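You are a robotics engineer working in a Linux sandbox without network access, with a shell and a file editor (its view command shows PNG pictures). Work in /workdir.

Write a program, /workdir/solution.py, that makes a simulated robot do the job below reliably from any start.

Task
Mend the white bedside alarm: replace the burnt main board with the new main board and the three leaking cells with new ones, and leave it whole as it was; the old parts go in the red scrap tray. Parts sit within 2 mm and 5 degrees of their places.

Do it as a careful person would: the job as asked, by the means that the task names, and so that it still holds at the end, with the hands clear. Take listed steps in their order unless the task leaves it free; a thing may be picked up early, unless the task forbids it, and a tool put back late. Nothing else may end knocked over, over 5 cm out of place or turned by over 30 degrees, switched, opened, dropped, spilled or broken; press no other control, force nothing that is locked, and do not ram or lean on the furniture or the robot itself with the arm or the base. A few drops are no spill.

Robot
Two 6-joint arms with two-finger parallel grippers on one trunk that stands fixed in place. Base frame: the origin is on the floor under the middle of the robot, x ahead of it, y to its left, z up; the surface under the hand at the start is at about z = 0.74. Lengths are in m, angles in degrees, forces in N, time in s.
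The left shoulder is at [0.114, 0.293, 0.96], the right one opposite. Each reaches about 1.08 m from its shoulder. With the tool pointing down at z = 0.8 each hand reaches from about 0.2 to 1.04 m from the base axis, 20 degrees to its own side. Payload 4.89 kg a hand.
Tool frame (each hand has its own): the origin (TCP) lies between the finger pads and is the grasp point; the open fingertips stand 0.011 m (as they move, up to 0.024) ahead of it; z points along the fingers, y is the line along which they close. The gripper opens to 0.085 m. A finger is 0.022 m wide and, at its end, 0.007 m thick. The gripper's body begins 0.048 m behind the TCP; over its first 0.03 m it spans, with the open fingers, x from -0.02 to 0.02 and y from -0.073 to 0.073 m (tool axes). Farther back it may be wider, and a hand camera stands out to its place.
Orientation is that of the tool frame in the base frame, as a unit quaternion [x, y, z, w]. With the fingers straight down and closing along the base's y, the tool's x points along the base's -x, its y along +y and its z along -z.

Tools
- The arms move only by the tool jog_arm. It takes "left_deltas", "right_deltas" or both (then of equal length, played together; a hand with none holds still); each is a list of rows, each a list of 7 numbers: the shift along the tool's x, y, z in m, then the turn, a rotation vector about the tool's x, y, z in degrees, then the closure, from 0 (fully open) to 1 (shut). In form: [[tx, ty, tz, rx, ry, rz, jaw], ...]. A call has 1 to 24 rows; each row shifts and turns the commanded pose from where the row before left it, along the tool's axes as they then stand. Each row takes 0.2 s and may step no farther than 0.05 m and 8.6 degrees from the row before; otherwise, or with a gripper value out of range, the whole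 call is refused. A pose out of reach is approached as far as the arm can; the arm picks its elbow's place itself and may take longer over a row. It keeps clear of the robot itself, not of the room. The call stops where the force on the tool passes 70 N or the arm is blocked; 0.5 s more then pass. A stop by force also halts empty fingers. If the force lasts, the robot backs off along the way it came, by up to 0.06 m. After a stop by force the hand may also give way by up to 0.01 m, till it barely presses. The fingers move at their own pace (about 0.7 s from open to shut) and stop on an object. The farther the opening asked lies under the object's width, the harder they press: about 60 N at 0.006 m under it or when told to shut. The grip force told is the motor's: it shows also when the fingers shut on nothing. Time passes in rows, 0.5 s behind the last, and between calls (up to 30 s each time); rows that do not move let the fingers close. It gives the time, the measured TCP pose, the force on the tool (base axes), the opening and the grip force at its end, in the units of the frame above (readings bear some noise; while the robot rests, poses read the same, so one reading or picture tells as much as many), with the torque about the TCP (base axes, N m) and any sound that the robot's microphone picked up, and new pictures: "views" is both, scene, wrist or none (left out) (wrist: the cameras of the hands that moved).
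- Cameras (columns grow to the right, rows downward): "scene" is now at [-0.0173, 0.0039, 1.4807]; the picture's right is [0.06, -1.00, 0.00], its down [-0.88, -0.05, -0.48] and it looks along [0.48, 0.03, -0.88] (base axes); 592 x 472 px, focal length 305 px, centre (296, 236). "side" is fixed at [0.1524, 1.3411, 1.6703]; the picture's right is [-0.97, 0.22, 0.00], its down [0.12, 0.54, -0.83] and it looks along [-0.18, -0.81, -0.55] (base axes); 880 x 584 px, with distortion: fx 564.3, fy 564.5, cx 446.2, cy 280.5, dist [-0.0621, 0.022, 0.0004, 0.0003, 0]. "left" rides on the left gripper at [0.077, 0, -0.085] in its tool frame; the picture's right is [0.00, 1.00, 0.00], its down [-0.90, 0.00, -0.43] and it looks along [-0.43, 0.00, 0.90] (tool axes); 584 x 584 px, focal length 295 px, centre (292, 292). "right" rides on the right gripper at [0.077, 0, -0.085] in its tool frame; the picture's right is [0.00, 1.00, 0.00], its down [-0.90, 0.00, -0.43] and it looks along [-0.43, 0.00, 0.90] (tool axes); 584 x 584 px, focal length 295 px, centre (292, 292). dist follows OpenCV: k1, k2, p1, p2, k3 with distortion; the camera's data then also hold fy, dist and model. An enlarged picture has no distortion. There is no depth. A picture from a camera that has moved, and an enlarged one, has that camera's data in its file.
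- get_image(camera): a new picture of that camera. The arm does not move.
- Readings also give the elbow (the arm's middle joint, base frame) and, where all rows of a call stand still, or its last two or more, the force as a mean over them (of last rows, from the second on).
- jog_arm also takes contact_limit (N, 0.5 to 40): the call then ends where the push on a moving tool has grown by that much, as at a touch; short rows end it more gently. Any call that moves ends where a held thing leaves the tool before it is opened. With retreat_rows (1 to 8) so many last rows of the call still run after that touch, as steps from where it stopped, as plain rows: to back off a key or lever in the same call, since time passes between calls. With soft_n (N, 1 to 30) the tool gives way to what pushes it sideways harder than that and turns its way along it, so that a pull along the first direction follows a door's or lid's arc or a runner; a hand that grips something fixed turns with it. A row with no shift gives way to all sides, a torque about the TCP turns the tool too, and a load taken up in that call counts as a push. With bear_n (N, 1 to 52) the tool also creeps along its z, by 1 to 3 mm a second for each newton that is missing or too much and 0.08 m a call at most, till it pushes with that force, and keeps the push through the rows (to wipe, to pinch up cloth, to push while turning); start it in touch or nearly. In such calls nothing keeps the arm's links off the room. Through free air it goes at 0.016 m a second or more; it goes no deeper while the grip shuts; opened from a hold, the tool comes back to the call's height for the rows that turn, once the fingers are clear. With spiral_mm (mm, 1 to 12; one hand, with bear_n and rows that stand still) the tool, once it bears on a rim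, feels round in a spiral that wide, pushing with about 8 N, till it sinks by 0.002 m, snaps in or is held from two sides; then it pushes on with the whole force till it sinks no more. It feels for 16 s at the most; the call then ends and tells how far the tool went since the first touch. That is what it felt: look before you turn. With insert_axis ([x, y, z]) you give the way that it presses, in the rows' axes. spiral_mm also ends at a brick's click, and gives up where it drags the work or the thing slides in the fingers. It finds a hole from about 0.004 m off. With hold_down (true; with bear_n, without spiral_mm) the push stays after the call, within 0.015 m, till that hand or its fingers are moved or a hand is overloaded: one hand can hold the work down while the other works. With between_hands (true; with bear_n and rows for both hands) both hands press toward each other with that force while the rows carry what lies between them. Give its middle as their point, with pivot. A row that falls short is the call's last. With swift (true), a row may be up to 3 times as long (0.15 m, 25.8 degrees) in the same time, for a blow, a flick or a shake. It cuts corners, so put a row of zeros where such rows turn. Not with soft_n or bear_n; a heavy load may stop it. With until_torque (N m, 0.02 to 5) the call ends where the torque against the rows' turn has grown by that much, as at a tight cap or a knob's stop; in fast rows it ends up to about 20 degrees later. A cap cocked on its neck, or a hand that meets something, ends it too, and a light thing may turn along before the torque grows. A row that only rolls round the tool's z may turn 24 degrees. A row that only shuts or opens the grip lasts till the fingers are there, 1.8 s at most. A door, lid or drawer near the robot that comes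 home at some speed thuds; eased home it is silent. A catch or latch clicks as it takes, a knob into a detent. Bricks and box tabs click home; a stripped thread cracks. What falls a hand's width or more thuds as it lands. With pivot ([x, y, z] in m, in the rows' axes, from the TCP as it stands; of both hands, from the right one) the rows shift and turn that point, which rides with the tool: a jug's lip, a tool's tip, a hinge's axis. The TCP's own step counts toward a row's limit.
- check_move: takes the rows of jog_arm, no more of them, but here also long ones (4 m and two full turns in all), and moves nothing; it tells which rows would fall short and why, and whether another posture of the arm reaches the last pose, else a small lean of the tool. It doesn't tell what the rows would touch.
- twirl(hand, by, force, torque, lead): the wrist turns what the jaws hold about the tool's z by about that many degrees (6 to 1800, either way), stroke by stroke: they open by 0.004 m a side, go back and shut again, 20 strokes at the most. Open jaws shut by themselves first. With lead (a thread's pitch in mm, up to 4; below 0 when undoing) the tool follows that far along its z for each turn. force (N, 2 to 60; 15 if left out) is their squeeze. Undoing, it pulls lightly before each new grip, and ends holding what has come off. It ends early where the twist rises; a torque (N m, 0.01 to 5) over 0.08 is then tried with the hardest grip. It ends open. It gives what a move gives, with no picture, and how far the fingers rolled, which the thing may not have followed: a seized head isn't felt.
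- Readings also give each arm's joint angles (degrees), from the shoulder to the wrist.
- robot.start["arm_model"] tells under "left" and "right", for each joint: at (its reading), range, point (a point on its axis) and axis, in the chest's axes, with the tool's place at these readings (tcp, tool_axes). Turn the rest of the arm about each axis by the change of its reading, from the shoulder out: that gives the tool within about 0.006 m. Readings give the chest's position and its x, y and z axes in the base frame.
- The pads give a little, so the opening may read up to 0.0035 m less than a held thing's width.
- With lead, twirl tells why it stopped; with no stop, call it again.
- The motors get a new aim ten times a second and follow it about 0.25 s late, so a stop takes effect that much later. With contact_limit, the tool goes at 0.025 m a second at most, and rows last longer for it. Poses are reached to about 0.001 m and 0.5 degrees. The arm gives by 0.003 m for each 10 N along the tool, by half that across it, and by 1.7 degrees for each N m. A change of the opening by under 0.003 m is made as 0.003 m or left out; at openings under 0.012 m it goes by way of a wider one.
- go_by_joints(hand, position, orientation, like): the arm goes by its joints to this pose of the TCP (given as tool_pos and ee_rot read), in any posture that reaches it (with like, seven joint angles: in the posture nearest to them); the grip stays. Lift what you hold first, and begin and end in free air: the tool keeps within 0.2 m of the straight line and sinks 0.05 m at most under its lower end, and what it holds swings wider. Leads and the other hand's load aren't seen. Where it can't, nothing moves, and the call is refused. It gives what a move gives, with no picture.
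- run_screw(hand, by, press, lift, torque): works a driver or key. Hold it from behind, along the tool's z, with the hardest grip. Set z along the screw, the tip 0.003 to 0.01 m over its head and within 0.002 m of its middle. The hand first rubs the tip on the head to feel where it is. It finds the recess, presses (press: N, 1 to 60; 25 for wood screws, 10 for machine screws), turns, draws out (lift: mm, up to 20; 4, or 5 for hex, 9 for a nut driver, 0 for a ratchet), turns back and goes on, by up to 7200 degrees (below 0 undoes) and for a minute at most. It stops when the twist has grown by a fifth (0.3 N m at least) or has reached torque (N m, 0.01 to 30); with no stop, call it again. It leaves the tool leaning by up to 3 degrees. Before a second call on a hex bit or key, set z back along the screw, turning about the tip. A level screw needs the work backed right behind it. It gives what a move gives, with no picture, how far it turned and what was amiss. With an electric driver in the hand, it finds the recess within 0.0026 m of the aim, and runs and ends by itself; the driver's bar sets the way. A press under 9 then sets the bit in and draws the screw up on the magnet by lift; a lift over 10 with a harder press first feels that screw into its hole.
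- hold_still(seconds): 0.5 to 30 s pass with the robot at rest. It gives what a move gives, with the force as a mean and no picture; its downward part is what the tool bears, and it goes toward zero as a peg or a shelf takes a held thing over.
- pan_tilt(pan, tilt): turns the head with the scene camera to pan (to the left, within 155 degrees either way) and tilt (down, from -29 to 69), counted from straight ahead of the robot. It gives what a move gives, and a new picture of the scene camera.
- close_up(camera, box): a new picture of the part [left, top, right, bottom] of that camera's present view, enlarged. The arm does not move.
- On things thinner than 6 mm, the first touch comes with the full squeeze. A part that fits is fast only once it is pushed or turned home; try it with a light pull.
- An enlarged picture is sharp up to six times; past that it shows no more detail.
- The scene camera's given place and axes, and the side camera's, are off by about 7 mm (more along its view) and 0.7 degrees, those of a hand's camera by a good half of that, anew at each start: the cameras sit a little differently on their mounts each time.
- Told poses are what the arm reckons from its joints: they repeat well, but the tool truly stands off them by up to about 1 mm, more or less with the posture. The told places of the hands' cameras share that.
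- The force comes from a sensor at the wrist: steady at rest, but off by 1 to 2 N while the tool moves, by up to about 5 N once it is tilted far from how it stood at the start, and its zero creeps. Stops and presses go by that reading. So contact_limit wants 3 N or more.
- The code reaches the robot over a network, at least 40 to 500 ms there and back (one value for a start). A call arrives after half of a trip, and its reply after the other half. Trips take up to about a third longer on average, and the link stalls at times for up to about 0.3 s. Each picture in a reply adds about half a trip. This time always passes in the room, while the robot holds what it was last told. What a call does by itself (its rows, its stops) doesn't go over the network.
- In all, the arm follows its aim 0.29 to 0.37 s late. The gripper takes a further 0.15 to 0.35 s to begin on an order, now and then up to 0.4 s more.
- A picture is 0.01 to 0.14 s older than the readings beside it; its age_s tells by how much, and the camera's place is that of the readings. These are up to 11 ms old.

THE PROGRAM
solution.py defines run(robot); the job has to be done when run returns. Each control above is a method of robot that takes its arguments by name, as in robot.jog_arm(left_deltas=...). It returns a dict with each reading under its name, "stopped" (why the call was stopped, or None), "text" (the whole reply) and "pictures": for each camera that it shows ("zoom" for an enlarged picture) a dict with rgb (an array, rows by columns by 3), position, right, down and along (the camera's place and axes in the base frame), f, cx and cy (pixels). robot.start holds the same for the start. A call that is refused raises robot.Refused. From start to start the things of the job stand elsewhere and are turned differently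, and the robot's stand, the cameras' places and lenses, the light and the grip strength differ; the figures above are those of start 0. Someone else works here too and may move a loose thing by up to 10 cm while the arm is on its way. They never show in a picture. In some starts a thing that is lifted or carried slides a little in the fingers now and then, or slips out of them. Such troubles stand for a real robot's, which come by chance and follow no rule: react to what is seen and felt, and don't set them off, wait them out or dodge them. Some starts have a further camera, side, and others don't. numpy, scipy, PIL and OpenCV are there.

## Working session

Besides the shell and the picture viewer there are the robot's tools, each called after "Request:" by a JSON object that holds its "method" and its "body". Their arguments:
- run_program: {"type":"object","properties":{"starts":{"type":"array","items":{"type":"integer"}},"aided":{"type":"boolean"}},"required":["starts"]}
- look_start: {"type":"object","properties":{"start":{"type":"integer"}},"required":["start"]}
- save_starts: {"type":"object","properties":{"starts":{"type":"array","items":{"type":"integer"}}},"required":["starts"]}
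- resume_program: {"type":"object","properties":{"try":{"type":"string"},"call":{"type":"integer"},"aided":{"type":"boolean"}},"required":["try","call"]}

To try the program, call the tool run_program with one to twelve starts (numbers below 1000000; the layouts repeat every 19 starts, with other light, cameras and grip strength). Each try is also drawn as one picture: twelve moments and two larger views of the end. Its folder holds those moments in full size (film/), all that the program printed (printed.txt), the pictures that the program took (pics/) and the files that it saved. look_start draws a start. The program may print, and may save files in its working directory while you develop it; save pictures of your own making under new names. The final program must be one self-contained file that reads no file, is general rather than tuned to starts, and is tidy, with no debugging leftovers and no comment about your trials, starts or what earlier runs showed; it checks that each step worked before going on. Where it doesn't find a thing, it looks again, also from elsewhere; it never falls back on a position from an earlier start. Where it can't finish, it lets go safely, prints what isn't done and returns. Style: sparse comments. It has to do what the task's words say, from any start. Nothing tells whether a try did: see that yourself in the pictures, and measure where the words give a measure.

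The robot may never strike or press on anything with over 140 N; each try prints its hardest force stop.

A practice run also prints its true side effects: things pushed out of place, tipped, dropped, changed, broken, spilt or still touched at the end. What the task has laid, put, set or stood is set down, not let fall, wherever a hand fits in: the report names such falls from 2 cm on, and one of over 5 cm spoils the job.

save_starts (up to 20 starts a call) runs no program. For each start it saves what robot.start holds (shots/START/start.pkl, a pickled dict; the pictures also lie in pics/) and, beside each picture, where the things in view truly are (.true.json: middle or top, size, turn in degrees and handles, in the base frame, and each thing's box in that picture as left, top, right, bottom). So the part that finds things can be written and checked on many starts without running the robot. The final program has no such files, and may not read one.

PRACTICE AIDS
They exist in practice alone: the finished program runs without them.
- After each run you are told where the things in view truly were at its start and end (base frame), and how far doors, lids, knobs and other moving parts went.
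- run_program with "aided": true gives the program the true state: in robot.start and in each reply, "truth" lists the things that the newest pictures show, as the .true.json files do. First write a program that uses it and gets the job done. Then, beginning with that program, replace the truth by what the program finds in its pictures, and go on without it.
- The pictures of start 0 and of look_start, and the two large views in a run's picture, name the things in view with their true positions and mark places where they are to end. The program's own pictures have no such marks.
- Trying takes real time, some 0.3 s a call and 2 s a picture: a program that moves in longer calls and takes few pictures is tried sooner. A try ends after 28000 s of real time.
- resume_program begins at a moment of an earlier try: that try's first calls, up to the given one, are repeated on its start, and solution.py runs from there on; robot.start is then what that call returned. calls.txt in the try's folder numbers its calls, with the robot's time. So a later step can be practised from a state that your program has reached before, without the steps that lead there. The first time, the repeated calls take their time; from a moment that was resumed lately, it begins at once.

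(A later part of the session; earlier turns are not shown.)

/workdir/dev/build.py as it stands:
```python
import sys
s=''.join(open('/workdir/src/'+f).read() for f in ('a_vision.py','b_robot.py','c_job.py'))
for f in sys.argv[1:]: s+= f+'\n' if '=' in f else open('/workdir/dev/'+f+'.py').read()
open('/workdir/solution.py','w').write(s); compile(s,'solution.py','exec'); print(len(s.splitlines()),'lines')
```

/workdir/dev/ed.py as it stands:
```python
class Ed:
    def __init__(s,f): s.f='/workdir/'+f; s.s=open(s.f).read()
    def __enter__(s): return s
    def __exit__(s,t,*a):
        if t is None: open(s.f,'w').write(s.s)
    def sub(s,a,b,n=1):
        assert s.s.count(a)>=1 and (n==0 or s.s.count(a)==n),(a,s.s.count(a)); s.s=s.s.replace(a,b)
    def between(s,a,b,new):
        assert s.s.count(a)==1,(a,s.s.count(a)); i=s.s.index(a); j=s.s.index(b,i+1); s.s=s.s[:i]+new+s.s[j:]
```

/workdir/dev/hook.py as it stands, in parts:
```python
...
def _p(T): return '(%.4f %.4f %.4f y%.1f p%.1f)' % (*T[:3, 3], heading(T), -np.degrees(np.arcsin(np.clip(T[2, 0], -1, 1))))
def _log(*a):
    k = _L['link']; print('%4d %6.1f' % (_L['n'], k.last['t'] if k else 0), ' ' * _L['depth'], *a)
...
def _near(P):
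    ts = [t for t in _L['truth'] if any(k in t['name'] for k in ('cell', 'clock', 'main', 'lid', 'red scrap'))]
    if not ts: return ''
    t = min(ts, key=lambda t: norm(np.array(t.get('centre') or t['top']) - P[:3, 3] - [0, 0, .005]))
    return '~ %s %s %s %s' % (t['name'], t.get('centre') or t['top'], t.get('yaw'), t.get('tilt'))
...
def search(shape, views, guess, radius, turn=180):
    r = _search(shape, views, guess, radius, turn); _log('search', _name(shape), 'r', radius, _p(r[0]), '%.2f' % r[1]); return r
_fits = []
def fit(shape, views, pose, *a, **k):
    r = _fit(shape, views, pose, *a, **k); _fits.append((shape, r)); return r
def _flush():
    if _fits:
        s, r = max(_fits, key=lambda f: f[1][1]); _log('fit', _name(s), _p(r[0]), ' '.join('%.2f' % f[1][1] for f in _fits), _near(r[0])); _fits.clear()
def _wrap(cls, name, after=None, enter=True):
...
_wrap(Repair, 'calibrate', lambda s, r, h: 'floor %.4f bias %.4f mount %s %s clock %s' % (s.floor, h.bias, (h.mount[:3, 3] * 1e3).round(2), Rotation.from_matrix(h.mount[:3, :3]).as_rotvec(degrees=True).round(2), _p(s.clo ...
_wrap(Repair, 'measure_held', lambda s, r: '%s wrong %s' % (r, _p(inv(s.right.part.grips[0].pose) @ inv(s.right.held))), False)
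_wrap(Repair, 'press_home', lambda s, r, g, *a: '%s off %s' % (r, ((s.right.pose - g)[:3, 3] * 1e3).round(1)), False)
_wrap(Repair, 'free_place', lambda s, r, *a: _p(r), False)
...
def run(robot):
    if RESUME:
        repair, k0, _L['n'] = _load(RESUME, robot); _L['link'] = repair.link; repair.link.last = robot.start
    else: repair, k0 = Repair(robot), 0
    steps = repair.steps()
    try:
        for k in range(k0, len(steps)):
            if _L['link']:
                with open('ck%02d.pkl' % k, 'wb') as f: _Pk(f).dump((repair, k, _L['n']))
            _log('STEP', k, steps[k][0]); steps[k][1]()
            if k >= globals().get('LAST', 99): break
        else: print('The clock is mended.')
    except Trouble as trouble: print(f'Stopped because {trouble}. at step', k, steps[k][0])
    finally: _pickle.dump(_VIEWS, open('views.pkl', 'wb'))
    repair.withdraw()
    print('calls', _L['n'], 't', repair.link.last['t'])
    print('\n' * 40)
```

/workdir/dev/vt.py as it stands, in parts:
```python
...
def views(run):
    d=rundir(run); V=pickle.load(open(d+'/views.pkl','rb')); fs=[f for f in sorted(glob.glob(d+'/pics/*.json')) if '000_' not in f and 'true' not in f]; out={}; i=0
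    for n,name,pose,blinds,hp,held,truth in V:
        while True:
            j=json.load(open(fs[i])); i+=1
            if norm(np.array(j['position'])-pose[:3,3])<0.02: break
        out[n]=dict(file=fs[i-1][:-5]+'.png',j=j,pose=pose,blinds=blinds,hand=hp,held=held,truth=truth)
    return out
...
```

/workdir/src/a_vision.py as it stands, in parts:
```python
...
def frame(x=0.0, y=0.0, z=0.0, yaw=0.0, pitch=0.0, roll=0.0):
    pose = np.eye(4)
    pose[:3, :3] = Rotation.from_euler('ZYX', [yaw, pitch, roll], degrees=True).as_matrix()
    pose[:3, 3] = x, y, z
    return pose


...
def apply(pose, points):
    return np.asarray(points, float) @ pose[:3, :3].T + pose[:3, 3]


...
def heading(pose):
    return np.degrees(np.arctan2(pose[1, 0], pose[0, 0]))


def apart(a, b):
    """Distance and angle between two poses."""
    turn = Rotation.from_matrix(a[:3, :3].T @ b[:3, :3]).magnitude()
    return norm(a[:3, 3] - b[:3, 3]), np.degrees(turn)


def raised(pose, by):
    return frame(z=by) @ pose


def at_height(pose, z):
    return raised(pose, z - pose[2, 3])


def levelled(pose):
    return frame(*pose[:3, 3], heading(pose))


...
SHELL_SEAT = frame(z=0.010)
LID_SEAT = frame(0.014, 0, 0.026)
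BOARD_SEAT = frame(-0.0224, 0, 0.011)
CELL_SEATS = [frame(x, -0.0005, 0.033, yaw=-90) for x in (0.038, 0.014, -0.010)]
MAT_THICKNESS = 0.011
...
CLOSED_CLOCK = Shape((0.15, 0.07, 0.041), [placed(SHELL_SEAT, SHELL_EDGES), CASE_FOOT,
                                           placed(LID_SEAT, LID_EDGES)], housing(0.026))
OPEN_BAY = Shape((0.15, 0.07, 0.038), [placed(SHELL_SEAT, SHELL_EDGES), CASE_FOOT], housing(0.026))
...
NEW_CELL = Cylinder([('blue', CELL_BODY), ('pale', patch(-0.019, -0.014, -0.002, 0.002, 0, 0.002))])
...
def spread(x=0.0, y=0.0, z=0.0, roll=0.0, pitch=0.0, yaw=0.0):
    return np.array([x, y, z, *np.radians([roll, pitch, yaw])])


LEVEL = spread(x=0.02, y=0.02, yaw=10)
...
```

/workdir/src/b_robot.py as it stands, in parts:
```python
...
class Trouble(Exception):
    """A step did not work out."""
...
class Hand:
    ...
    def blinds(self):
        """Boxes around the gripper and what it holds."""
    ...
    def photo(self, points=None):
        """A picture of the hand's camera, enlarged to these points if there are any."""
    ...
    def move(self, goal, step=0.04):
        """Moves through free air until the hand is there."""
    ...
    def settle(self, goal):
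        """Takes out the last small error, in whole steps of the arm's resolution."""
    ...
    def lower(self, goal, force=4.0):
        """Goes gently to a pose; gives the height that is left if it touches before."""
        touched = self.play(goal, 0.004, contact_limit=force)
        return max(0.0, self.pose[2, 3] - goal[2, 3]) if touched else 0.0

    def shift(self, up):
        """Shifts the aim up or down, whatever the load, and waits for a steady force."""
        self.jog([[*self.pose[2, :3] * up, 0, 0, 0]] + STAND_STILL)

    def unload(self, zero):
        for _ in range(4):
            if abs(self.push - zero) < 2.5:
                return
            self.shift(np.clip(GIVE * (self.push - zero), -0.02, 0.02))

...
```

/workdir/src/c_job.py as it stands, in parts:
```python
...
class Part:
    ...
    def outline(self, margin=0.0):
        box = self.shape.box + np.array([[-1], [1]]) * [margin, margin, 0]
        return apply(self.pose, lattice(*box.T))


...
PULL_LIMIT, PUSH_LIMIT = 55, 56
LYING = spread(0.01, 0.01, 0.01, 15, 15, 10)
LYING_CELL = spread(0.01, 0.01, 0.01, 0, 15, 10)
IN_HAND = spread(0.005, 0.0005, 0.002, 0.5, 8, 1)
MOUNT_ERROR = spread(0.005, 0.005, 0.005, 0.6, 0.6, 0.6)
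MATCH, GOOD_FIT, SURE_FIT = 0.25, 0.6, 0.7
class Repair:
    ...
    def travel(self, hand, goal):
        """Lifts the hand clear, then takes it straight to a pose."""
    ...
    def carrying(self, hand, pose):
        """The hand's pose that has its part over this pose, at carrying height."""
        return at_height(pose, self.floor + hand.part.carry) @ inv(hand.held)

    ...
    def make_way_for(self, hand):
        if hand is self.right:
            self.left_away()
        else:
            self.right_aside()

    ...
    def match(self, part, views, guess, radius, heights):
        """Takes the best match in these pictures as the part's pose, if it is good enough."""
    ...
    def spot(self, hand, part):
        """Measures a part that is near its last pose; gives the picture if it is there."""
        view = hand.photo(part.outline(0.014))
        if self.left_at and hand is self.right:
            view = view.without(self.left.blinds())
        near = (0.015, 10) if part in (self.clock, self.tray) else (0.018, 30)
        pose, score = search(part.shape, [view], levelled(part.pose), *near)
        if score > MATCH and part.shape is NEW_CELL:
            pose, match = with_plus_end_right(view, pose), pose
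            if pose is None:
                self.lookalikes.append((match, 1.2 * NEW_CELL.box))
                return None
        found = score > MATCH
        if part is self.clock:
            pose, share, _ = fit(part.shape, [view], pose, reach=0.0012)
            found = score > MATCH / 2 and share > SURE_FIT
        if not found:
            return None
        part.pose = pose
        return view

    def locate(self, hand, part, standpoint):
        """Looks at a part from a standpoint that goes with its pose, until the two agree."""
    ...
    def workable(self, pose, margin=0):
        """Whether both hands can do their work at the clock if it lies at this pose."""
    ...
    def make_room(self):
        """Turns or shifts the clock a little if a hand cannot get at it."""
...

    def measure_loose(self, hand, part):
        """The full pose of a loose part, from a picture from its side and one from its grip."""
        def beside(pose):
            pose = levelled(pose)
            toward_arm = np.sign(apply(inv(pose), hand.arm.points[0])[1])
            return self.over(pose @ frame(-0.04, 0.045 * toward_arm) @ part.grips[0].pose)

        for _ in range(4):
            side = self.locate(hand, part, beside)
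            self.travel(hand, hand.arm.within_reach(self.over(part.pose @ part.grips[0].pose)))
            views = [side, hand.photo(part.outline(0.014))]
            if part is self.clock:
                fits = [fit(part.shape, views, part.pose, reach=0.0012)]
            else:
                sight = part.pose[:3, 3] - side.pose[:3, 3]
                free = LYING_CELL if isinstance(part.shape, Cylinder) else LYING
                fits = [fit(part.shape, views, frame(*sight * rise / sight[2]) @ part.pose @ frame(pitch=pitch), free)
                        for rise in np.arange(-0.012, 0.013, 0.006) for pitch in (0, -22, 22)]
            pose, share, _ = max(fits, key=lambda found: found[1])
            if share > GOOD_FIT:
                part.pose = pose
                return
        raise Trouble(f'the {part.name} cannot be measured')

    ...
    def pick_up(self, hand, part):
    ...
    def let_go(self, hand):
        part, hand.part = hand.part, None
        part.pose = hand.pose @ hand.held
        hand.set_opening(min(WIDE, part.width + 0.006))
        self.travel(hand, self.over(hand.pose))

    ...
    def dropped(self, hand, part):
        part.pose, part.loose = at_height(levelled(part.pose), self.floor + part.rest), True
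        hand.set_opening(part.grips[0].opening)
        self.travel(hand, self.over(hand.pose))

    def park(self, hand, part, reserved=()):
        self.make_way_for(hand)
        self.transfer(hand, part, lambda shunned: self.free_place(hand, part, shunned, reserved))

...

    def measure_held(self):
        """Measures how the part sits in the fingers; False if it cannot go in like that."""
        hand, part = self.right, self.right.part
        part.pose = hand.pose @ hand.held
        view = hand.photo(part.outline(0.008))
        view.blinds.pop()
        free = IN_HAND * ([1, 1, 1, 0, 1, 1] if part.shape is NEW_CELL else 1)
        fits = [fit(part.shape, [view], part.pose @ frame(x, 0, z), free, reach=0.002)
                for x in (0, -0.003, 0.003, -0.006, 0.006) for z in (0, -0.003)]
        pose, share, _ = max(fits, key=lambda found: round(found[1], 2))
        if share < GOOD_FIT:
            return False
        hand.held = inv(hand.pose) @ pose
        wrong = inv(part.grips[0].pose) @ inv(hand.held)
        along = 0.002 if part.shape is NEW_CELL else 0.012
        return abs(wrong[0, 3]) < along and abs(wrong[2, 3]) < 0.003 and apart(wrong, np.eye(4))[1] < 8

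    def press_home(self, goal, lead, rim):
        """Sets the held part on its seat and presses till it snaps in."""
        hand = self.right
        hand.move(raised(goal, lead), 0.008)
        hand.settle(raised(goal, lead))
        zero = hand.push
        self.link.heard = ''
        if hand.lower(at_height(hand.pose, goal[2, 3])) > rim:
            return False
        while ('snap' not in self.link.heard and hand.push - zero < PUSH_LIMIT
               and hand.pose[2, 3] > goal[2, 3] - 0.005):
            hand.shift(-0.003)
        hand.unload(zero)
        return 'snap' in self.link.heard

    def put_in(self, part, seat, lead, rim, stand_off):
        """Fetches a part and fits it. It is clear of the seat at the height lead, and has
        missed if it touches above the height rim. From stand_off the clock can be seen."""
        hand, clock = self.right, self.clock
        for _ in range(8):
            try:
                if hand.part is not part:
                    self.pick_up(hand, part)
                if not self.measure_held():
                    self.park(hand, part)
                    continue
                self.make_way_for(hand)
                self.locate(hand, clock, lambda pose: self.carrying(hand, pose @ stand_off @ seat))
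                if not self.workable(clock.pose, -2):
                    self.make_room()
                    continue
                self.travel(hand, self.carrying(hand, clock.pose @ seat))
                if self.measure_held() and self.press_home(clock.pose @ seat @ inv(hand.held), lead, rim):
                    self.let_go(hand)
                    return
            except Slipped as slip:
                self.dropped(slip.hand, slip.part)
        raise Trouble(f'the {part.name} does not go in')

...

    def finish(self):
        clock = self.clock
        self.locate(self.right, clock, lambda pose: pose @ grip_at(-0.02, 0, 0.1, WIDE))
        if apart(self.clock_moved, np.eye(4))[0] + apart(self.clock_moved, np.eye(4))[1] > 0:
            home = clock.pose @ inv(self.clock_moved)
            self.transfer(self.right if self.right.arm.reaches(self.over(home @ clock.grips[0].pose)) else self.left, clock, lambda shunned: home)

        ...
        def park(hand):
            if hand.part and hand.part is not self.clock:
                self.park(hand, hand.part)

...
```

```bash
cd /workdir/dev && python3 - <<'E'
from ed import Ed
with Ed('src/c_job.py') as e:
    e.sub("IN_HAND = spread(0.005, 0.0005, 0.002, 0.5, 8, 1)\n","IN_HAND = spread(x=0.005, y=0.001, yaw=1)\nSLIDE = 0.0014\n")
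    e.between("            if part is self.clock:\n                fits","        raise Trouble(f'the {part.name} cannot be measured')","""            if part is self.clock:
                pose, share, _ = fit(part.shape, views, part.pose, reach=0.0012)
            else:
                pose, share = self.fit_lying(part, views)
            if share > GOOD_FIT:
                part.pose = pose
                return
""")
    e.sub("    def measure_loose(self, hand, part):",'''    def fit_lying(self, part, views):
        """Fits a part that may lie high or aslant; if it is nearly flat, it is taken as flat."""
        sight = part.pose[:3, 3] - views[0].pose[:3, 3]
        free = LYING_CELL if isinstance(part.shape, Cylinder) else LYING
        guesses = [frame(*sight * rise / sight[2]) @ part.pose @ frame(pitch=pitch)
                   for rise in np.arange(-0.012, 0.013, 0.006) for pitch in (0, -22, 22)]
        pose, share, _ = max((fit(part.shape, views, guess, free) for guess in guesses), key=lambda f: f[1])
        if apart(pose, levelled(pose))[1] < 3:
            pose = fit(part.shape, views, levelled(pose), LEVEL + spread(z=0.002), reach=0.001)[0]
            for z in self.floor + part.rest - np.array([0, MAT_THICKNESS]):
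                if abs(pose[2, 3] - z) < 0.0015:
                    pose = fit(part.shape, views, at_height(pose, z), reach=0.001)[0]
        return pose, share

    def measure_loose(self, hand, part):''')
    e.between("    def measure_held(self):","    def put_in(",'''    def measure_held(self):
        """The part's pose in the right hand, or None if it has slid or is gripped awkwardly."""
        hand, part = self.right, self.right.part
        distance, angle = apart(inv(hand.held), part.grips[0].pose)
        if distance > (0.003 if part.shape is NEW_CELL else 0.035) or angle > 7:
            return None
        part.pose = hand.pose @ hand.held
        view = hand.photo(part.outline(0.008))
        view.blinds.pop()
        pose, share, _ = max((fit(part.shape, [view], part.pose @ frame(x), IN_HAND, reach=0.0015)
                              for x in (0, -0.003, 0.003, -0.006, 0.006)), key=lambda f: round(f[1], 2))
        slid = abs(apply(inv(part.pose), pose[:3, 3])[0])
        return inv(hand.pose) @ pose if share > GOOD_FIT and slid < SLIDE else None

    def press_home(self, goal, lead, rim, force):
        """Sets the held part on its seat and presses till it snaps in."""
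        hand = self.right
        hand.move(raised(goal, lead), 0.008)
        hand.settle(raised(goal, lead))
        zero = hand.push
        self.link.heard = ''
        if hand.lower(at_height(hand.pose, goal[2, 3])) > rim:
            return False
        while ('snap' not in self.link.heard and hand.push - zero < force
               and hand.pose[2, 3] > goal[2, 3] - 0.005):
            hand.shift(-0.003)
        hand.unload(zero)
        return 'snap' in self.link.heard

''')
    e.between("    def put_in(","    def finish(",'''    def put_in(self, part, seat, lead, rim, force, stand_off=np.eye(4)):
        """Fetches a part and fits it. It is clear of the seat at the height lead, and has
        missed if it touches above the height rim. From stand_off the clock can be seen."""
        hand, clock = self.right, self.clock
        misses = 0
        for _ in range(10):
            try:
                if hand.part is not part:
                    self.pick_up(hand, part)
                self.make_way_for(hand)
                held = self.measure_held()
                if held is not None:
                    self.locate(hand, clock, lambda pose: self.carrying(hand, pose @ stand_off @ seat))
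                    if not self.workable(clock.pose, -2):
                        self.make_room()
                        continue
                    self.travel(hand, self.carrying(hand, clock.pose @ seat))
                    held = self.measure_held()
                if held is not None:
                    goal = clock.pose @ seat @ inv(held)
                    if self.press_home(goal, lead, rim, min(PUSH_LIMIT, force + 6 * misses)):
                        self.let_go(hand)
                        return
                    misses += 1
                if held is None or misses % 2 == 0:
                    self.park(hand, part)
            except Slipped as slip:
                self.dropped(slip.hand, slip.part)
        raise Trouble(f'the {part.name} does not go in')

    def fit_board(self):
        self.put_in(self.new_board, BOARD_SEAT, 0.009, 0.005, 25)

    def fit_shell(self):
        self.put_in(self.shell, SHELL_SEAT, 0.009, 0.0035, 50, frame(y=-0.085))
        self.clock.shape = OPEN_BAY

    def fit_cell(self, n):
        self.put_in(self.new_cells[n], CELL_SEATS[n], 0.012, 0.0065, 20)

    def fit_lid(self):
        self.put_in(self.lid, LID_SEAT, 0.015, 0.007, 45, frame(y=-0.06))
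        self.clock.shape = CLOSED_CLOCK

''')
with Ed('dev/hook.py') as e:
    e.between("_wrap(Repair, 'measure_held'","_wrap(Repair, 'press_home'","""_mh = Repair.measure_held
def _m(s):
    _flush(); r = _mh(s); h = s.right; P = h.pose @ h.held
    f = max((x[1] for x in _fits), key=lambda f: round(f[1], 2)) if _fits else None; _fits.clear()
    _log('held', r is not None, f and 'slide %s %.2f' % (_mm(inv(P) @ f[0]), f[1]), 'grip', _mm(inv(h.part.grips[0].pose) @ inv(h.held)), 'at', _p(P), _near(P)); return r
def _mm(T): return '[%.1f %.1f %.1f y%.1f]' % (*T[:3, 3] * 1e3, heading(T))
Repair.measure_held = _m
""")
    e.sub("' '.join('%.2f' % f[1][1] for f in _fits)","'%.2f/%.2f' % (r[1], _fits[-1][1][1])")
    e.sub("    print('\\n' * 40)","    print('\\n' * 1500)")
E
cd .. && python3 dev/build.py hook && cat > dev/sum.py <<'E'
import sys,glob,re
for d in sorted(glob.glob('/workdir/runs/'+sys.argv[1]+'*'),key=lambda d:int(d.split('start')[-1])):
    L=[l.rstrip() for l in open(d+'/printed.txt') if l.strip()]
    print('==',d.split('/')[-1],'|',' | '.join(l[:150] for l in L if not re.match(r' *\d+ +\d+\.\d',l)))
    step=''
    for l in L:
        if 'STEP' in l: step=l.split()[3]
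        if re.search(r'EXC|> find|> dropped|False|passed its limit|left the tool|blocked|transfer \w+ clock|transfer left|transfer right new',l): print('   s'+step,re.sub(' +',' ',l)[:int(sys.argv[2]) if len(sys.argv)>2 else 150])
E
```

```text
1475 lines
```

Request:
{"method": "run_program", "body": {"starts": [0,2,3,4], "aided": true}}

```text
start 0: the program ran to its end; ended at 517 s after 243 calls; force stops 0; side effects: none; picture: runs/023_start0/film.png
truly, at the start (base frame, m): clock front case middle [0.393, 0.173, 0.759], turned -79.0 degrees; new main board middle [0.34, 0.033, 0.764], turned -90.0 degrees; clock back shell middle [0.391, 0.173, 0.775], turned -79.0 degrees; new cell middle [0.391, 0.005, 0.756], turned -144.0 degrees; new cell middle [0.265, -0.076, 0.756], turned 31.0 degrees; new cell middle [0.348, -0.213, 0.745], turned 40.0 degrees; battery bay lid middle [0.394, 0.159, 0.785], turned -79.0 degrees; red scrap tray top [0.49, -0.032, 0.755], turned -90.0 degrees; scrap tray middle [0.49, -0.032, 0.764], turned -90.0 degrees; leaflet middle [0.765, 0.066, 0.873], turned -82.0 degrees; project board middle [0.415, 0.173, 0.75], turned -90.0 degrees; teal t-shirt middle [0.594, 0.687, 0.776], its own corners (two of the hem, then the upper outer ends) [[0.539, 0.642, 0.741], [0.576, 0.758, 0.741], [0.517, 0.687, 0.744], [0.618, 0.607, 0.741]], the middle of its top edge [0.553, 0.607, 0.762], 14% lying open
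truly, at the end (base frame, m): clock front case middle [0.392, 0.18, 0.759], turned -78.0 degrees; new main board middle [0.386, 0.202, 0.767], turned -78.0 degrees; clock back shell middle [0.487, 0.282, 0.765], turned -78.0 degrees; new cell middle [0.391, 0.005, 0.756], turned -144.0 degrees; new cell middle [0.265, -0.076, 0.756], turned 31.0 degrees; new cell middle [0.348, -0.213, 0.745], turned 40.0 degrees; battery bay lid middle [0.504, 0.142, 0.758], turned -180.0 degrees; burnt main board middle [0.49, -0.077, 0.76], turned 0.0 degrees; leaking cell middle [0.49, -0.03, 0.76], turned 90.0 degrees; leaking cell middle [0.489, 0.005, 0.76], turned -89.0 degrees; leaking cell middle [0.489, 0.044, 0.76], turned -90.0 degrees; red scrap tray top [0.49, -0.032, 0.755], turned -90.0 degrees; banana plug middle [0.416, -0.452, 0.746], turned 0.0 degrees; banana plug middle [0.454, -0.452, 0.746], turned 0.0 degrees; banana plug middle [0.374, -0.452, 0.746], turned 0.0 degrees; banana plug middle [0.336, -0.452, 0.746], turned 0.0 degrees
 0.1813 0.7505 y-78.0 p0.0) 0.78
 234  492.1    search CASE r 0.015 (0.3889 0.1797 0.7505 y-75.7 p0.0) 0.19
 234  492.1    fit CASE (0.3889 0.1799 0.7505 y-76.2 p-0.0) 0.68/0.68 ~ clock front case [0.392, 0.18, 0.759] -78.0 0
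 234  492.1   = spot right clock False
 234  492.1   > find right clock 3
 236  495.9    search CASE r 0.22 (0.3271 -0.1932 0.7505 y-18.0 p0.0) 0.13
 237  495.9    search CASE r 0.22 (0.3271 -0.0818 0.7505 y-88.7 p0.0) 0.11
 238  495.9    search CASE r 0.22 (0.1657 0.1082 0.7505 y-138.0 p0.0) 0.06
 238  495.9    EXC find the clock is not to be found
 238  495.9   EXC put_in the clock is not to be found
Stopped because the clock is not to be found. at step 8 fit the back shell
 238  495.9  > transfer right back shell
 238  495.9   = free_place (0.4864 0.2825 0.7505 y-78.0 p0.0)
 240  508.2    !  stopped in row 12 (right hand): TOUCH
 240  508.2   = lower gap 11.9 side [ 0.2 -0. ] right (0.4866 0.2829 0.7735 y-77.9 p0.2) F[0.1, -1.8, 2.0] w0.0700
calls 243 t 516.8

start 2: the program ran to its end; ended at 806 s after 359 calls; force stops 0; side effects: none; picture: runs/023_start2/film.png
truly, at the start (base frame, m): clock front case middle [0.382, 0.146, 0.759], turned -57.0 degrees; new main board middle [0.34, -0.067, 0.764], turned -90.0 degrees; clock back shell middle [0.38, 0.145, 0.775], turned -57.0 degrees; new cell middle [0.463, 0.031, 0.756], turned -76.0 degrees; new cell middle [0.425, -0.019, 0.756], turned -77.0 degrees; new cell middle [0.309, -0.308, 0.745], turned -134.0 degrees; battery bay lid middle [0.388, 0.133, 0.785], turned -57.0 degrees; red scrap tray top [0.49, -0.132, 0.755], turned -90.0 degrees; teal t-shirt middle [0.593, 0.587, 0.776], its own corners (two of the hem, then the upper outer ends) [[0.538, 0.542, 0.741], [0.576, 0.658, 0.741], [0.517, 0.587, 0.744], [0.618, 0.507, 0.741]], the middle of its top edge [0.553, 0.507, 0.762], 14% lying open; scrap tray middle [0.49, -0.132, 0.764], turned -90.0 degrees; leaflet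 middle [0.798, -0.024, 0.873], turned -89.0 degrees; banana plug middle [0.454, 0.698, 0.746], turned -180.0 degrees; project board middle [0.415, 0.073, 0.75], turned -90.0 degrees; banana plug middle [0.416, 0.698, 0.746], turned -180.0 degrees; banana plug middle [0.374, 0.698, 0.746], turned -180.0 degrees
truly, at the end (base frame, m): clock front case middle [0.389, 0.151, 0.759], turned -89.0 degrees; new main board middle [0.387, 0.173, 0.767], turned -88.0 degrees; clock back shell middle [0.387, 0.151, 0.775], turned -89.0 degrees; new cell middle [0.387, 0.137, 0.784], turned -89.0 degrees; new cell middle [0.388, 0.113, 0.784], turned -89.0 degrees; new cell middle [0.309, -0.308, 0.745], turned -134.0 degrees; battery bay lid middle [0.364, -0.153, 0.758], turned -90.0 degrees; burnt main board middle [0.489, -0.179, 0.76], turned 0.0 degrees; leaking cell middle [0.491, -0.129, 0.76], turned 90.0 degrees; leaking cell middle [0.491, -0.1, 0.76], turned 90.0 degrees; leaking cell middle [0.49, -0.077, 0.76], turned 91.0 degrees; red scrap tray top [0.49, -0.132, 0.755], turned -90.0 degrees; banana plug middle [0.416, -0.551, 0.746], turned 0.0 degrees; banana plug middle [0.454, -0.551, 0.746], turned 0.0 degrees; banana plug middle [0.374, -0.551, 0.746], turned 0.0 degrees; teal t-shirt middle [0.593, 0.587, 0.776], its own corners (two of the hem, then the upper outer ends) [[0.538, 0.542, 0.741], [0.576, 0.658, 0.741], [0.517, 0.587, 0.744], [0.618, 0.507, 0.741]], the middle of its top edge [0.553, 0.507, 0.762], 14% lying open
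0.759] -89.0 0
 345  776.7   = spot right clock True
 346  776.7   held True slide [-0.1 -0.8 0.0 y0.9] 0.95 grip [0.2 0.0 -0.4 y-0.2] at (0.3865 0.1380 0.8018 y-178.2 p-0.1) ~ new cell [0.387, 0.138, 0.802] -88.0 2
 347  780.2    = settle off [-0.1  0.1 -0.3] 0.32
 348  782.1     !  stopped in row 5 (right hand): TOUCH
 348  782.1    = lower gap 3.5 side [-0.2  0.4] right (0.3862 0.1378 0.8083 y-179.4 p0.1) F[-1.6, -0.1, -1.9] w0.0101
 349  783.7    = shift -3.0 z0.8083 F[-2.6, -2.0, 2.9]
 350  785.5     ! ['heard: snap'] 
 350  785.5    = shift -3.0 z0.8052 F[-2.7, -1.4, 2.7]
 350  785.5   = press_home True off [0.  0.7 0.4]
 353  791.1  STEP 11 fit new cell 3
 353  791.1  > put_in new cell 3 20
 353  791.1   > pick_up right new cell 3
 358  800.8     EXC measure_loose the right hand fell short
 358  800.8    EXC pick_up the right hand fell short
 358  800.8   EXC put_in the right hand fell short
Stopped because the right hand fell short. at step 11 fit new cell 3
calls 359 t 805.7

start 3: the program ran to its end; ended at 849 s after 375 calls; force stops 0; side effects: none; picture: runs/023_start3/film.png
truly, at the start (base frame, m): clock front case middle [0.451, 0.073, 0.759], turned -128.0 degrees; new main board middle [0.426, -0.076, 0.764], turned -96.0 degrees; clock back shell middle [0.45, 0.075, 0.775], turned -128.0 degrees; new cell middle [0.41, -0.17, 0.756], turned 8.0 degrees; new cell middle [0.351, -0.183, 0.756], turned 17.0 degrees; new cell middle [0.431, -0.235, 0.756], turned -114.0 degrees; battery bay lid middle [0.441, 0.064, 0.785], turned -128.0 degrees; red scrap tray top [0.568, -0.157, 0.755], turned -96.0 degrees; scrap tray middle [0.568, -0.157, 0.764], turned -96.0 degrees; teal t-shirt middle [0.644, 0.587, 0.776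], its own corners (two of the hem, then the upper outer ends) [[0.589, 0.542, 0.741], [0.626, 0.658, 0.741], [0.567, 0.587, 0.744], [0.668, 0.507, 0.741]], the middle of its top edge [0.603, 0.507, 0.762], 14% lying open; project board middle [0.515, 0.055, 0.75], turned -96.0 degrees; leaflet middle [0.852, 0.146, 0.873], turned -88.0 degrees
truly, at the end (base frame, m): clock front case middle [0.457, 0.076, 0.759], turned -128.0 degrees; new main board middle [0.469, 0.095, 0.767], turned -128.0 degrees; clock back shell middle [0.455, 0.077, 0.775], turned -128.0 degrees; new cell middle [0.447, 0.066, 0.784], turned -128.0 degrees; new cell middle [0.432, 0.047, 0.784], turned -128.0 degrees; new cell middle [0.461, 0.085, 0.785], turned -128.0 degrees; battery bay lid middle [0.447, 0.066, 0.785], turned -128.0 degrees; burnt main board middle [0.566, -0.204, 0.76], turned 175.0 degrees; leaking cell middle [0.569, -0.153, 0.76], turned -97.0 degrees; leaking cell middle [0.573, -0.123, 0.76], turned -97.0 degrees; leaking cell middle [0.575, -0.101, 0.76], turned -96.0 degrees; red scrap tray top [0.568, -0.157, 0.755], turned -96.0 degrees; banana plug middle [0.424, -0.552, 0.746], turned 0.0 degrees; banana plug middle [0.386, -0.552, 0.746], turned 0.0 degrees; banana plug middle [0.466, -0.552, 0.746], turned 0.0 degrees; banana plug middle [0.424, 0.698, 0.746], turned 180.0 degrees
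 True
 364  826.5   held True slide [-0.3 0.0 0.0 y0.1] 0.92 grip [-0.3 -0.1 -0.7 y0.2] at (0.4460 0.0665 0.7940 y-128.2 p-0.3) ~ battery bay lid [0.446, 0.066, 0.802] -128.0 0
 365  829.0    = settle off [0.2 0.4 0.5] 0.34
 366  831.3     !  stopped in row 6 (right hand): TOUCH
 366  831.3    = lower gap 1.4 side [-0.1 -0.1] right (0.4462 0.0668 0.8030 y-128.4 p-0.1) F[-1.0, -0.1, 1.6] w0.0553
 367  833.0    = shift -3.0 z0.8027 F[-1.4, -0.2, 7.1]
 368  834.7     ! ['heard: snap'] 
 368  834.7    = shift -3.0 z0.8014 F[-3.5, -2.5, 11.8]
 369  836.4    = shift 5.0 z0.8015 F[-1.3, 0.0, 0.4]
 369  836.4   = press_home True off [ 0.8  0.2 -0.1]
 372  841.6  STEP 13 check the clock
 372  841.6  > finish
 374  843.4    search CLOSED_CLOCK r 0.015 (0.4548 0.0775 0.7506 y-128.3 p0.0) 0.91
 374  843.4    fit CLOSED_CLOCK (0.4551 0.0774 0.7506 y-128.3 p-0.0) 1.00/1.00 ~ clock front case [0.457, 0.076, 0.759] -128.0 0
 374  843.4   = spot right clock True
The clock is mended.
calls 375 t 849.2

start 4: the program ran to its end; ended at 590 s after 292 calls; force stops 0; side effects: none; picture: runs/023_start4/film.png
truly, at the start (base frame, m): clock front case middle [0.345, 0.077, 0.759], turned -79.0 degrees; new main board middle [0.349, -0.05, 0.764], turned -94.0 degrees; clock back shell middle [0.344, 0.077, 0.775], turned -79.0 degrees; new cell middle [0.397, -0.065, 0.756], turned 131.0 degrees; new cell middle [0.475, -0.128, 0.756], turned 59.0 degrees; new cell middle [0.269, -0.182, 0.756], turned 153.0 degrees; battery bay lid middle [0.346, 0.063, 0.785], turned -79.0 degrees; red scrap tray top [0.513, 0.047, 0.755], turned -24.0 degrees; leaflet middle [0.772, 0.231, 0.873], turned -99.0 degrees; scrap tray middle [0.513, 0.047, 0.764], turned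 -24.0 degrees; project board middle [0.433, 0.085, 0.75], turned -94.0 degrees; teal t-shirt middle [0.593, 0.637, 0.776], its own corners (two of the hem, then the upper outer ends) [[0.538, 0.592, 0.741], [0.576, 0.708, 0.741], [0.517, 0.637, 0.744], [0.618, 0.557, 0.741]], the middle of its top edge [0.553, 0.557, 0.762], 14% lying open
truly, at the end (base frame, m): clock front case middle [0.348, 0.073, 0.759], turned -103.0 degrees; new main board middle [0.351, 0.095, 0.767], turned -103.0 degrees; clock back shell middle [0.462, 0.243, 0.765], turned -104.0 degrees; new cell middle [0.397, -0.065, 0.756], turned 131.0 degrees; new cell middle [0.476, -0.128, 0.756], turned 59.0 degrees; new cell middle [0.27, -0.182, 0.756], turned 153.0 degrees; battery bay lid middle [0.377, 0.32, 0.758], turned -103.0 degrees; burnt main board middle [0.469, 0.065, 0.76], turned -114.0 degrees; leaking cell middle [0.518, 0.045, 0.76], turned -24.0 degrees; leaking cell middle [0.54, 0.037, 0.76], turned -24.0 degrees; leaking cell middle [0.563, 0.026, 0.76], turned -24.0 degrees; red scrap tray top [0.513, 0.047, 0.755], turned -24.0 degrees; banana plug middle [0.416, -0.501, 0.746], turned 0.0 degrees; banana plug middle [0.454, -0.501, 0.746], turned 0.0 degrees; banana plug middle [0.374, -0.501, 0.746], turned 0.0 degrees; banana plug middle [0.336, -0.501, 0.746], turned 0.0 degrees
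0.7509 y-103.6 p0.0) 0.76
 281  563.1    search CASE r 0.015 (0.3334 0.0754 0.7509 y-103.6 p0.0) 0.19
 281  563.1    fit CASE (0.3327 0.0756 0.7509 y-103.3 p-0.0) 0.44/0.44 ~ clock front case [0.348, 0.073, 0.759] -103.0 0
 281  563.1   = spot right clock False
 281  563.1   > find right clock 3
 283  567.4    search CASE r 0.22 (0.5167 -0.3179 0.7509 y-95.0 p0.0) 0.15
 284  567.4    search CASE r 0.22 (0.5304 -0.1801 0.7509 y-97.1 p0.0) 0.11
 285  567.4    search CASE r 0.22 (0.1943 0.0198 0.7509 y-163.6 p0.0) 0.06
 285  567.4    EXC find the clock is not to be found
 285  567.4   EXC put_in the clock is not to be found
Stopped because the clock is not to be found. at step 8 fit the back shell
 285  567.4  > transfer right back shell
 285  567.4   = free_place (0.4619 0.2436 0.7509 y-103.6 p0.0)
 287  579.3    !  stopped in row 11 (right hand): TOUCH
 287  579.3   = lower gap 18.5 side [ 0.6 -0. ] right (0.4628 0.2442 0.7805 y-103.8 p-0.2) F[-1.2, 0.7, 0.2] w0.0698
calls 292 t 590.4
```

```bash
cd /workdir; python3 dev/sum.py 023
```

```text
== 023_start0 | Stopped because the clock is not to be found. at step 8 fit the back shell | calls 243 t 516.8
   s8  195 435.1 held False slide [-3.2 -0.1 0.0 y0.1] 0.79 grip [-0.5 -0.0 -0.5 y0.0] at (0.5045 0.2818 0.7871 y-90.1 p-0.1) ~ clock back shell [0.505, 0.2
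   s8  213 466.4 = spot right clock False
   s8  213 466.4 > find right clock 0
   s8  221 475.9 = spot right clock False
   s8  221 475.9 > find right clock 1
   s8  228 484.5 = spot right clock False
   s8  228 484.5 > find right clock 2
   s8  234 492.1 = spot right clock False
   s8  234 492.1 > find right clock 3
   s8  238 495.9 EXC find the clock is not to be found
   s8  238 495.9 EXC put_in the clock is not to be found
== 023_start2 | Stopped because the right hand fell short. at step 11 fit new cell 3 | calls 359 t 805.7
   s1  41 101.2 > transfer right clock
   s4  121 299.3 = spot right clock False
   s4  121 299.3 > find right clock 0
   s4  124 303.4 = spot right clock False
   s4  124 303.4 > find right clock 1
   s10  298 677.1 held False slide [5.7 -0.7 0.0 y1.1] 0.92 grip [-0.3 0.1 -0.1 y0.2] at (0.3793 0.1380 0.8003 y-178.7 p-0.2) ~ new cell [0.38, 0.138, 0.801]
   s10  298 677.1 > transfer right new cell 2
   s10  316 714.7 held False slide [4.9 -0.8 0.0 y0.7] 1.00 grip [-0.3 -0.0 -0.1 y0.1] at (0.3867 0.1371 0.8010 y-178.5 p0.0) ~ new cell [0.387, 0.137, 0.801
   s10  316 714.7 > transfer right new cell 2
   s10  330 745.4 held False slide [2.7 -0.1 0.0 y-0.2] 0.73 grip [-0.4 0.0 -0.4 y-0.0] at (0.4700 0.2139 0.8002 y-88.1 p-0.0) ~ new cell [0.47, 0.215, 0.8] 
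   s10  330 745.4 > transfer right new cell 2
   s11  358 800.8 EXC measure_loose the right hand fell short
   s11  358 800.8 EXC pick_up the right hand fell short
   s11  358 800.8 EXC put_in the right hand fell short
== 023_start3 | The clock is mended. | calls 375 t 849.2
   s10  255 600.8 held False None grip [0.2 -7.8 1.1 y-89.4] at (0.4101 -0.1705 0.7992 y-82.2 p-0.1) ~ new cell [0.41, -0.171, 0.8] 8.0 8
   s10  255 600.8 > transfer right new cell 2
   s11  291 674.5 = squeeze False right (0.4298 -0.2354 0.7844 y155.7 p0.1) F[-3.3, 0.3, 8.8] w0.0000
   s11  304 702.2 held False None grip [-0.1 -7.5 1.2 y-90.0] at (0.4302 -0.2350 0.7981 y155.5 p0.4) ~ new cell [0.43, -0.235, 0.799] -115.0 0
   s11  304 702.2 > transfer right new cell 3
   s11  322 741.5 held False slide [4.9 0.7 0.0 y-1.1] 0.87 grip [0.1 0.0 0.0 y0.2] at (0.4621 0.0863 0.7993 y141.9 p-0.1) ~ new cell [0.463, 0.086, 0.799] -
   s11  322 741.5 > transfer right new cell 3
== 023_start4 | Stopped because the clock is not to be found. at step 8 fit the back shell | calls 292 t 590.4
   s1  41 88.4 > transfer right clock
   s8  239 499.9 held False slide [1.4 -0.1 0.0 y0.2] 0.84 grip [0.2 -0.1 0.1 y-0.2] at (0.3455 0.0734 0.7868 y-103.6 p-0.2) ~ clock back shell [0.345, 0.07
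   s8  256 530.5 = spot right clock False
   s8  256 530.5 > find right clock 0
   s8  268 545.5 = spot right clock False
   s8  268 545.5 > find right clock 1
   s8  275 554.8 = spot right clock False
   s8  275 554.8 > find right clock 2
   s8  281 563.1 = spot right clock False
   s8  281 563.1 > find right clock 3
   s8  285 567.4 EXC find the clock is not to be found
   s8  285 567.4 EXC put_in the clock is not to be found
```

```bash
cd /workdir && for s in 0 2 3 4; do echo == $s; grep ' held ' runs/023_start$s/printed.txt | sed -E 's/ +/ /g; s/grip \[[^]]*\]//' | cut -c1-170; done; grep -v '^$' runs/023_start2/printed.txt | tail -8 | cut -c1-200;  grep -v '^$' runs/023_start4/printed.txt | awk '$1>=225 && $1<=257' | sed -E 's/ +/ /g' | cut -c1-150
```

```text
== 0
 174 402.8 held True slide [-0.2 -0.2 0.0 y-0.2] 0.90  at (0.3398 0.0328 0.7866 y-90.1 p-0.0) ~ new main board [0.34, 0.033, 0.792] -90.0 1
 177 405.3 held True slide [0.2 -0.4 0.0 y-0.2] 0.90  at (0.3858 0.1984 0.7865 y-78.2 p-0.1) ~ new main board [0.386, 0.198, 0.791] -78.0 1
 195 435.1 held False slide [-3.2 -0.1 0.0 y0.1] 0.79  at (0.5045 0.2818 0.7871 y-90.1 p-0.1) ~ clock back shell [0.505, 0.282, 0.801] -90.0 0
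 211 463.7 held True slide [0.2 -0.3 0.0 y0.2] 0.82  at (0.4857 0.2827 0.7861 y-77.9 p-0.4) ~ clock back shell [0.486, 0.282, 0.801] -78.0 0
== 2
 219 538.7 held True slide [-0.0 -0.2 0.0 y-0.0] 0.90  at (0.3395 -0.0673 0.7867 y-90.0 p0.0) ~ new main board [0.339, -0.067, 0.791] -90.0 0
 222 542.1 held True slide [0.3 -0.1 -0.0 y0.1] 0.91  at (0.3843 0.1710 0.7878 y-88.6 p0.3) ~ new main board [0.384, 0.171, 0.792] -89.0 0
 243 581.5 held True slide [0.8 -0.3 0.0 y-0.5] 0.95  at (0.5242 0.2143 0.7865 y-90.2 p0.0) ~ clock back shell [0.524, 0.214, 0.801] -91.0 0
 247 588.4 held True slide [0.8 -0.4 0.0 y-0.4] 0.97  at (0.3862 0.1508 0.7871 y-88.9 p-0.0) ~ clock back shell [0.386, 0.15, 0.801] -89.0 0
 271 632.7 held True slide [-0.2 0.3 0.0 y-0.3] 1.00  at (0.4245 -0.0189 0.8006 y-166.7 p-0.0) ~ new cell [0.425, -0.019, 0.801] -77.0 1
 274 635.6 held True slide [-0.3 -0.0 0.0 y0.2] 1.00  at (0.3864 0.1125 0.8004 y-178.5 p-0.0) ~ new cell [0.387, 0.112, 0.8] -88.0 1
 294 671.4 held True slide [-0.4 -0.6 0.0 y0.7] 0.89  at (0.4624 0.0303 0.8002 y-166.3 p0.0) ~ new cell [0.463, 0.03, 0.8] -77.0 3
 298 677.1 held False slide [5.7 -0.7 0.0 y1.1] 0.92  at (0.3793 0.1380 0.8003 y-178.7 p-0.2) ~ new cell [0.38, 0.138, 0.801] -89.0 3
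 312 707.4 held True slide [-0.1 -0.0 0.0 y0.0] 1.00  at (0.3643 0.0218 0.8005 y-88.6 p-0.0) ~ new cell [0.365, 0.023, 0.8] 1.0 1
 316 714.7 held False slide [4.9 -0.8 0.0 y0.7] 1.00  at (0.3867 0.1371 0.8010 y-178.5 p0.0) ~ new cell [0.387, 0.137, 0.801] -89.0 1
 330 745.4 held False slide [2.7 -0.1 0.0 y-0.2] 0.73  at (0.4700 0.2139 0.8002 y-88.1 p-0.0) ~ new cell [0.47, 0.215, 0.8] 2.0 1
 343 772.2 held True slide [0.0 -0.1 0.0 y0.2] 0.86  at (0.4696 0.2140 0.8000 y-87.7 p-0.0) ~ new cell [0.47, 0.215, 0.8] 3.0 1
 346 776.7 held True slide [-0.1 -0.8 0.0 y0.9] 0.95  at (0.3865 0.1380 0.8018 y-178.2 p-0.1) ~ new cell [0.387, 0.138, 0.802] -88.0 2
== 3
 175 442.8 held True slide [-0.2 0.2 0.0 y0.1] 0.88  at (0.4254 -0.0763 0.7867 y-96.3 p-0.0) ~ new main board [0.426, -0.076, 0.791] -96.0 0
 178 446.2 held True slide [-0.0 0.2 0.0 y0.1] 0.89  at (0.4676 0.0946 0.7859 y-128.6 p-0.1) ~ new main board [0.468, 0.094, 0.791] -128.0 1
 200 489.5 held True slide [0.1 0.2 0.0 y0.1] 0.82  at (0.5860 0.0488 0.7858 y-128.8 p-0.0) ~ clock back shell [0.586, 0.048, 0.8] -129.0 0
 204 496.7 held True slide [0.1 0.1 0.0 y-0.1] 0.84  at (0.4564 0.0794 0.7868 y-128.3 p0.1) ~ clock back shell [0.456, 0.079, 0.801] -128.0 0
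 224 535.5 held True slide [-0.1 -0.0 0.0 y-0.3] 0.91  at (0.3506 -0.1828 0.8002 y-72.9 p0.0) ~ new cell [0.351, -0.183, 0.8] 17.0 2
 227 541.5 held True slide [0.1 0.5 0.0 y-0.4] 1.00  at (0.4329 0.0492 0.7981 y141.5 p-0.1) ~ new cell [0.433, 0.049, 0.799] -128.0 1
 255 600.8 held False None  at (0.4101 -0.1705 0.7992 y-82.2 p-0.1) ~ new cell [0.41, -0.171, 0.8] 8.0 8
 269 632.2 held True slide [-0.5 0.3 0.0 y-0.3] 1.00  at (0.4880 -0.0301 0.8000 y-128.4 p-0.0) ~ new cell [0.489, -0.03, 0.8] -38.0 4
 272 636.8 held True slide [0.1 -0.0 0.0 y-0.0] 1.00  at (0.4478 0.0684 0.7997 y141.5 p0.0) ~ new cell [0.448, 0.068, 0.8] -128.0 4
 304 702.2 held False None  at (0.4302 -0.2350 0.7981 y155.5 p0.4) ~ new cell [0.43, -0.235, 0.799] -115.0 0
 319 736.7 held True slide [-0.1 0.3 0.0 y-0.4] 0.76  at (0.4871 -0.0278 0.8009 y-128.4 p-0.0) ~ new cell [0.488, -0.028, 0.801] -39.0 1
 322 741.5 held False slide [4.9 0.7 0.0 y-1.1] 0.87  at (0.4621 0.0863 0.7993 y141.9 p-0.1) ~ new cell [0.463, 0.086, 0.799] -128.0 1
 338 777.1 held True slide [-0.2 0.4 0.0 y-0.3] 1.00  at (0.5274 0.0208 0.7999 y-128.7 p-0.3) ~ new cell [0.528, 0.021, 0.8] -38.0 1
 341 781.9 held True slide [-0.3 -0.1 -0.0 y-0.1] 1.00  at (0.4613 0.0867 0.8006 y141.5 p-0.1) ~ new cell [0.462, 0.086, 0.801] -128.0 0
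 360 819.9 held True slide [-0.0 0.3 0.0 y-0.0] 1.00  at (0.4659 0.2727 0.7950 y-128.7 p-0.0) ~ battery bay lid [0.466, 0.272, 0.803] -129.0 0
 364 826.5 held True slide [-0.3 0.0 0.0 y0.1] 0.92  at (0.4460 0.0665 0.7940 y-128.2 p-0.3) ~ battery bay lid [0.446, 0.066, 0.802] -128.0 0
== 4
 211 458.8 held True slide [-0.2 0.1 0.0 y0.0] 0.89  at (0.3494 -0.0506 0.7862 y-93.7 p0.0) ~ new main board [0.349, -0.05, 0.791] -94.0 0
 214 461.0 held True slide [-0.1 0.1 0.0 y-0.1] 0.99  at (0.3511 0.0950 0.7870 y-103.2 p0.2) ~ new main board [0.351, 0.095, 0.792] -103.0 0
 235 494.3 held True slide [-0.4 0.0 -0.0 y0.2] 0.81  at (0.4803 0.2599 0.7867 y-102.7 p0.2) ~ clock back shell [0.48, 0.259, 0.801] -102.0 0
 239 499.9 held False slide [1.4 -0.1 0.0 y0.2] 0.84  at (0.3455 0.0734 0.7868 y-103.6 p-0.2) ~ clock back shell [0.345, 0.072, 0.801] -103.0 0
 254 527.5 held True slide [0.9 -0.1 -0.0 y0.2] 0.98  at (0.4613 0.2436 0.7860 y-103.3 p0.0) ~ clock back shell [0.461, 0.243, 0.8] -103.0 0
 353  791.1  STEP 11 fit new cell 3
 353  791.1  > put_in new cell 3 20
 353  791.1   > pick_up right new cell 3
 358  800.8     EXC measure_loose the right hand fell short
 358  800.8    EXC pick_up the right hand fell short
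 358  800.8   EXC put_in the right hand fell short
Stopped because the right hand fell short. at step 11 fit new cell 3
calls 359 t 805.7
 225 478.4 STEP 8 fit the back shell
 225 478.4 > put_in back shell 50
 225 478.4 > pick_up right back shell
 228 482.6 search SHELL r 0.018 (0.4816 0.2591 0.7509 y-102.7 p0.0) 0.81
 228 482.6 = spot right back shell True
 230 485.0 fit SHELL (0.4807 0.2593 0.7516 y-102.7 p0.0) 0.99/0.88 ~ clock back shell [0.481, 0.259, 0.765] -103.0 0
 230 485.0 = measure_loose (0.4810 0.2598 0.7509 y-102.7 p-0.0)
 231 489.5 = lower gap 0.0 side [ 0.7 -0.1] right (0.4817 0.2597 0.7732 y-102.5 p-0.2) F[-0.7, 0.1, -0.4] w0.0850
 232 490.9 = settle off [-0.5 -0.1 -0.2] 0.28
 233 492.5 = squeeze True right (0.4805 0.2597 0.7735 y-102.5 p-0.3) F[-0.9, 0.3, -0.2] w0.0698
 235 494.3 held True slide [-0.4 0.0 -0.0 y0.2] 0.81 grip [0.2 -0.1 0.1 y-0.2] at (0.4803 0.2599 0.7867 y-102.7 p0.2) ~ clock back shell [0.48, 0.259,
 237 497.1 search CASE r 0.015 (0.3446 0.0737 0.7509 y-102.6 p0.0) 0.19
 237 497.1 fit CASE (0.3451 0.0734 0.7509 y-103.3 p-0.0) 0.82/0.82 ~ clock front case [0.348, 0.073, 0.759] -103.0 0
 237 497.1 = spot right clock True
 239 499.9 held False slide [1.4 -0.1 0.0 y0.2] 0.84 grip [0.2 -0.1 0.1 y-0.2] at (0.3455 0.0734 0.7868 y-103.6 p-0.2) ~ clock back shell [0.345, 0.07
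 239 499.9 > transfer right back shell
 239 499.9 = free_place (0.4619 0.2436 0.7509 y-103.3 p0.0)
 241 507.7 ! stopped in row 11 (right hand): TOUCH
 241 507.7 = lower gap 12.2 side [0.2 0.1] right (0.4621 0.2435 0.7737 y-103.1 p-0.1) F[-1.1, -0.8, 0.5] w0.0698
 244 513.2 > pick_up right back shell
 247 516.1 search SHELL r 0.018 (0.4627 0.2428 0.7509 y-103.3 p0.0) 0.81
 247 516.1 = spot right back shell True
 249 518.4 fit SHELL (0.4616 0.2429 0.7518 y-103.2 p-0.0) 1.00/0.77 ~ clock back shell [0.462, 0.243, 0.765] -103.0 0
 249 518.4 = measure_loose (0.4617 0.2435 0.7509 y-103.2 p-0.0)
 250 522.9 = lower gap 0.0 side [0.1 0.4] right (0.4618 0.2439 0.7746 y-103.2 p0.0) F[-0.9, 0.1, -0.4] w0.0846
 251 524.3 = settle off [0.2 0.5 0.1] 0.17
 252 525.7 = squeeze True right (0.4619 0.2442 0.7740 y-103.2 p-0.0) F[-1.5, 0.7, 1.3] w0.0698
 254 527.5 held True slide [0.9 -0.1 -0.0 y0.2] 0.98 grip [-0.7 -0.1 -0.4 y0.1] at (0.4613 0.2436 0.7860 y-103.3 p0.0) ~ clock back shell [0.461, 0.24
 256 530.5 search CASE r 0.015 (0.3451 0.0734 0.7509 y-101.7 p0.0) 0.19
 256 530.5 fit CASE (0.3455 0.0737 0.7509 y-101.7 p-0.0) 0.67/0.67 ~ clock front case [0.348, 0.073, 0.759] -103.0 0
 256 530.5 = spot right clock False
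 256 530.5 > find right clock 0
 257 530.5 search CASE r 0.13 (0.3472 0.0693 0.7509 y-107.6 p0.0) 0.18
```

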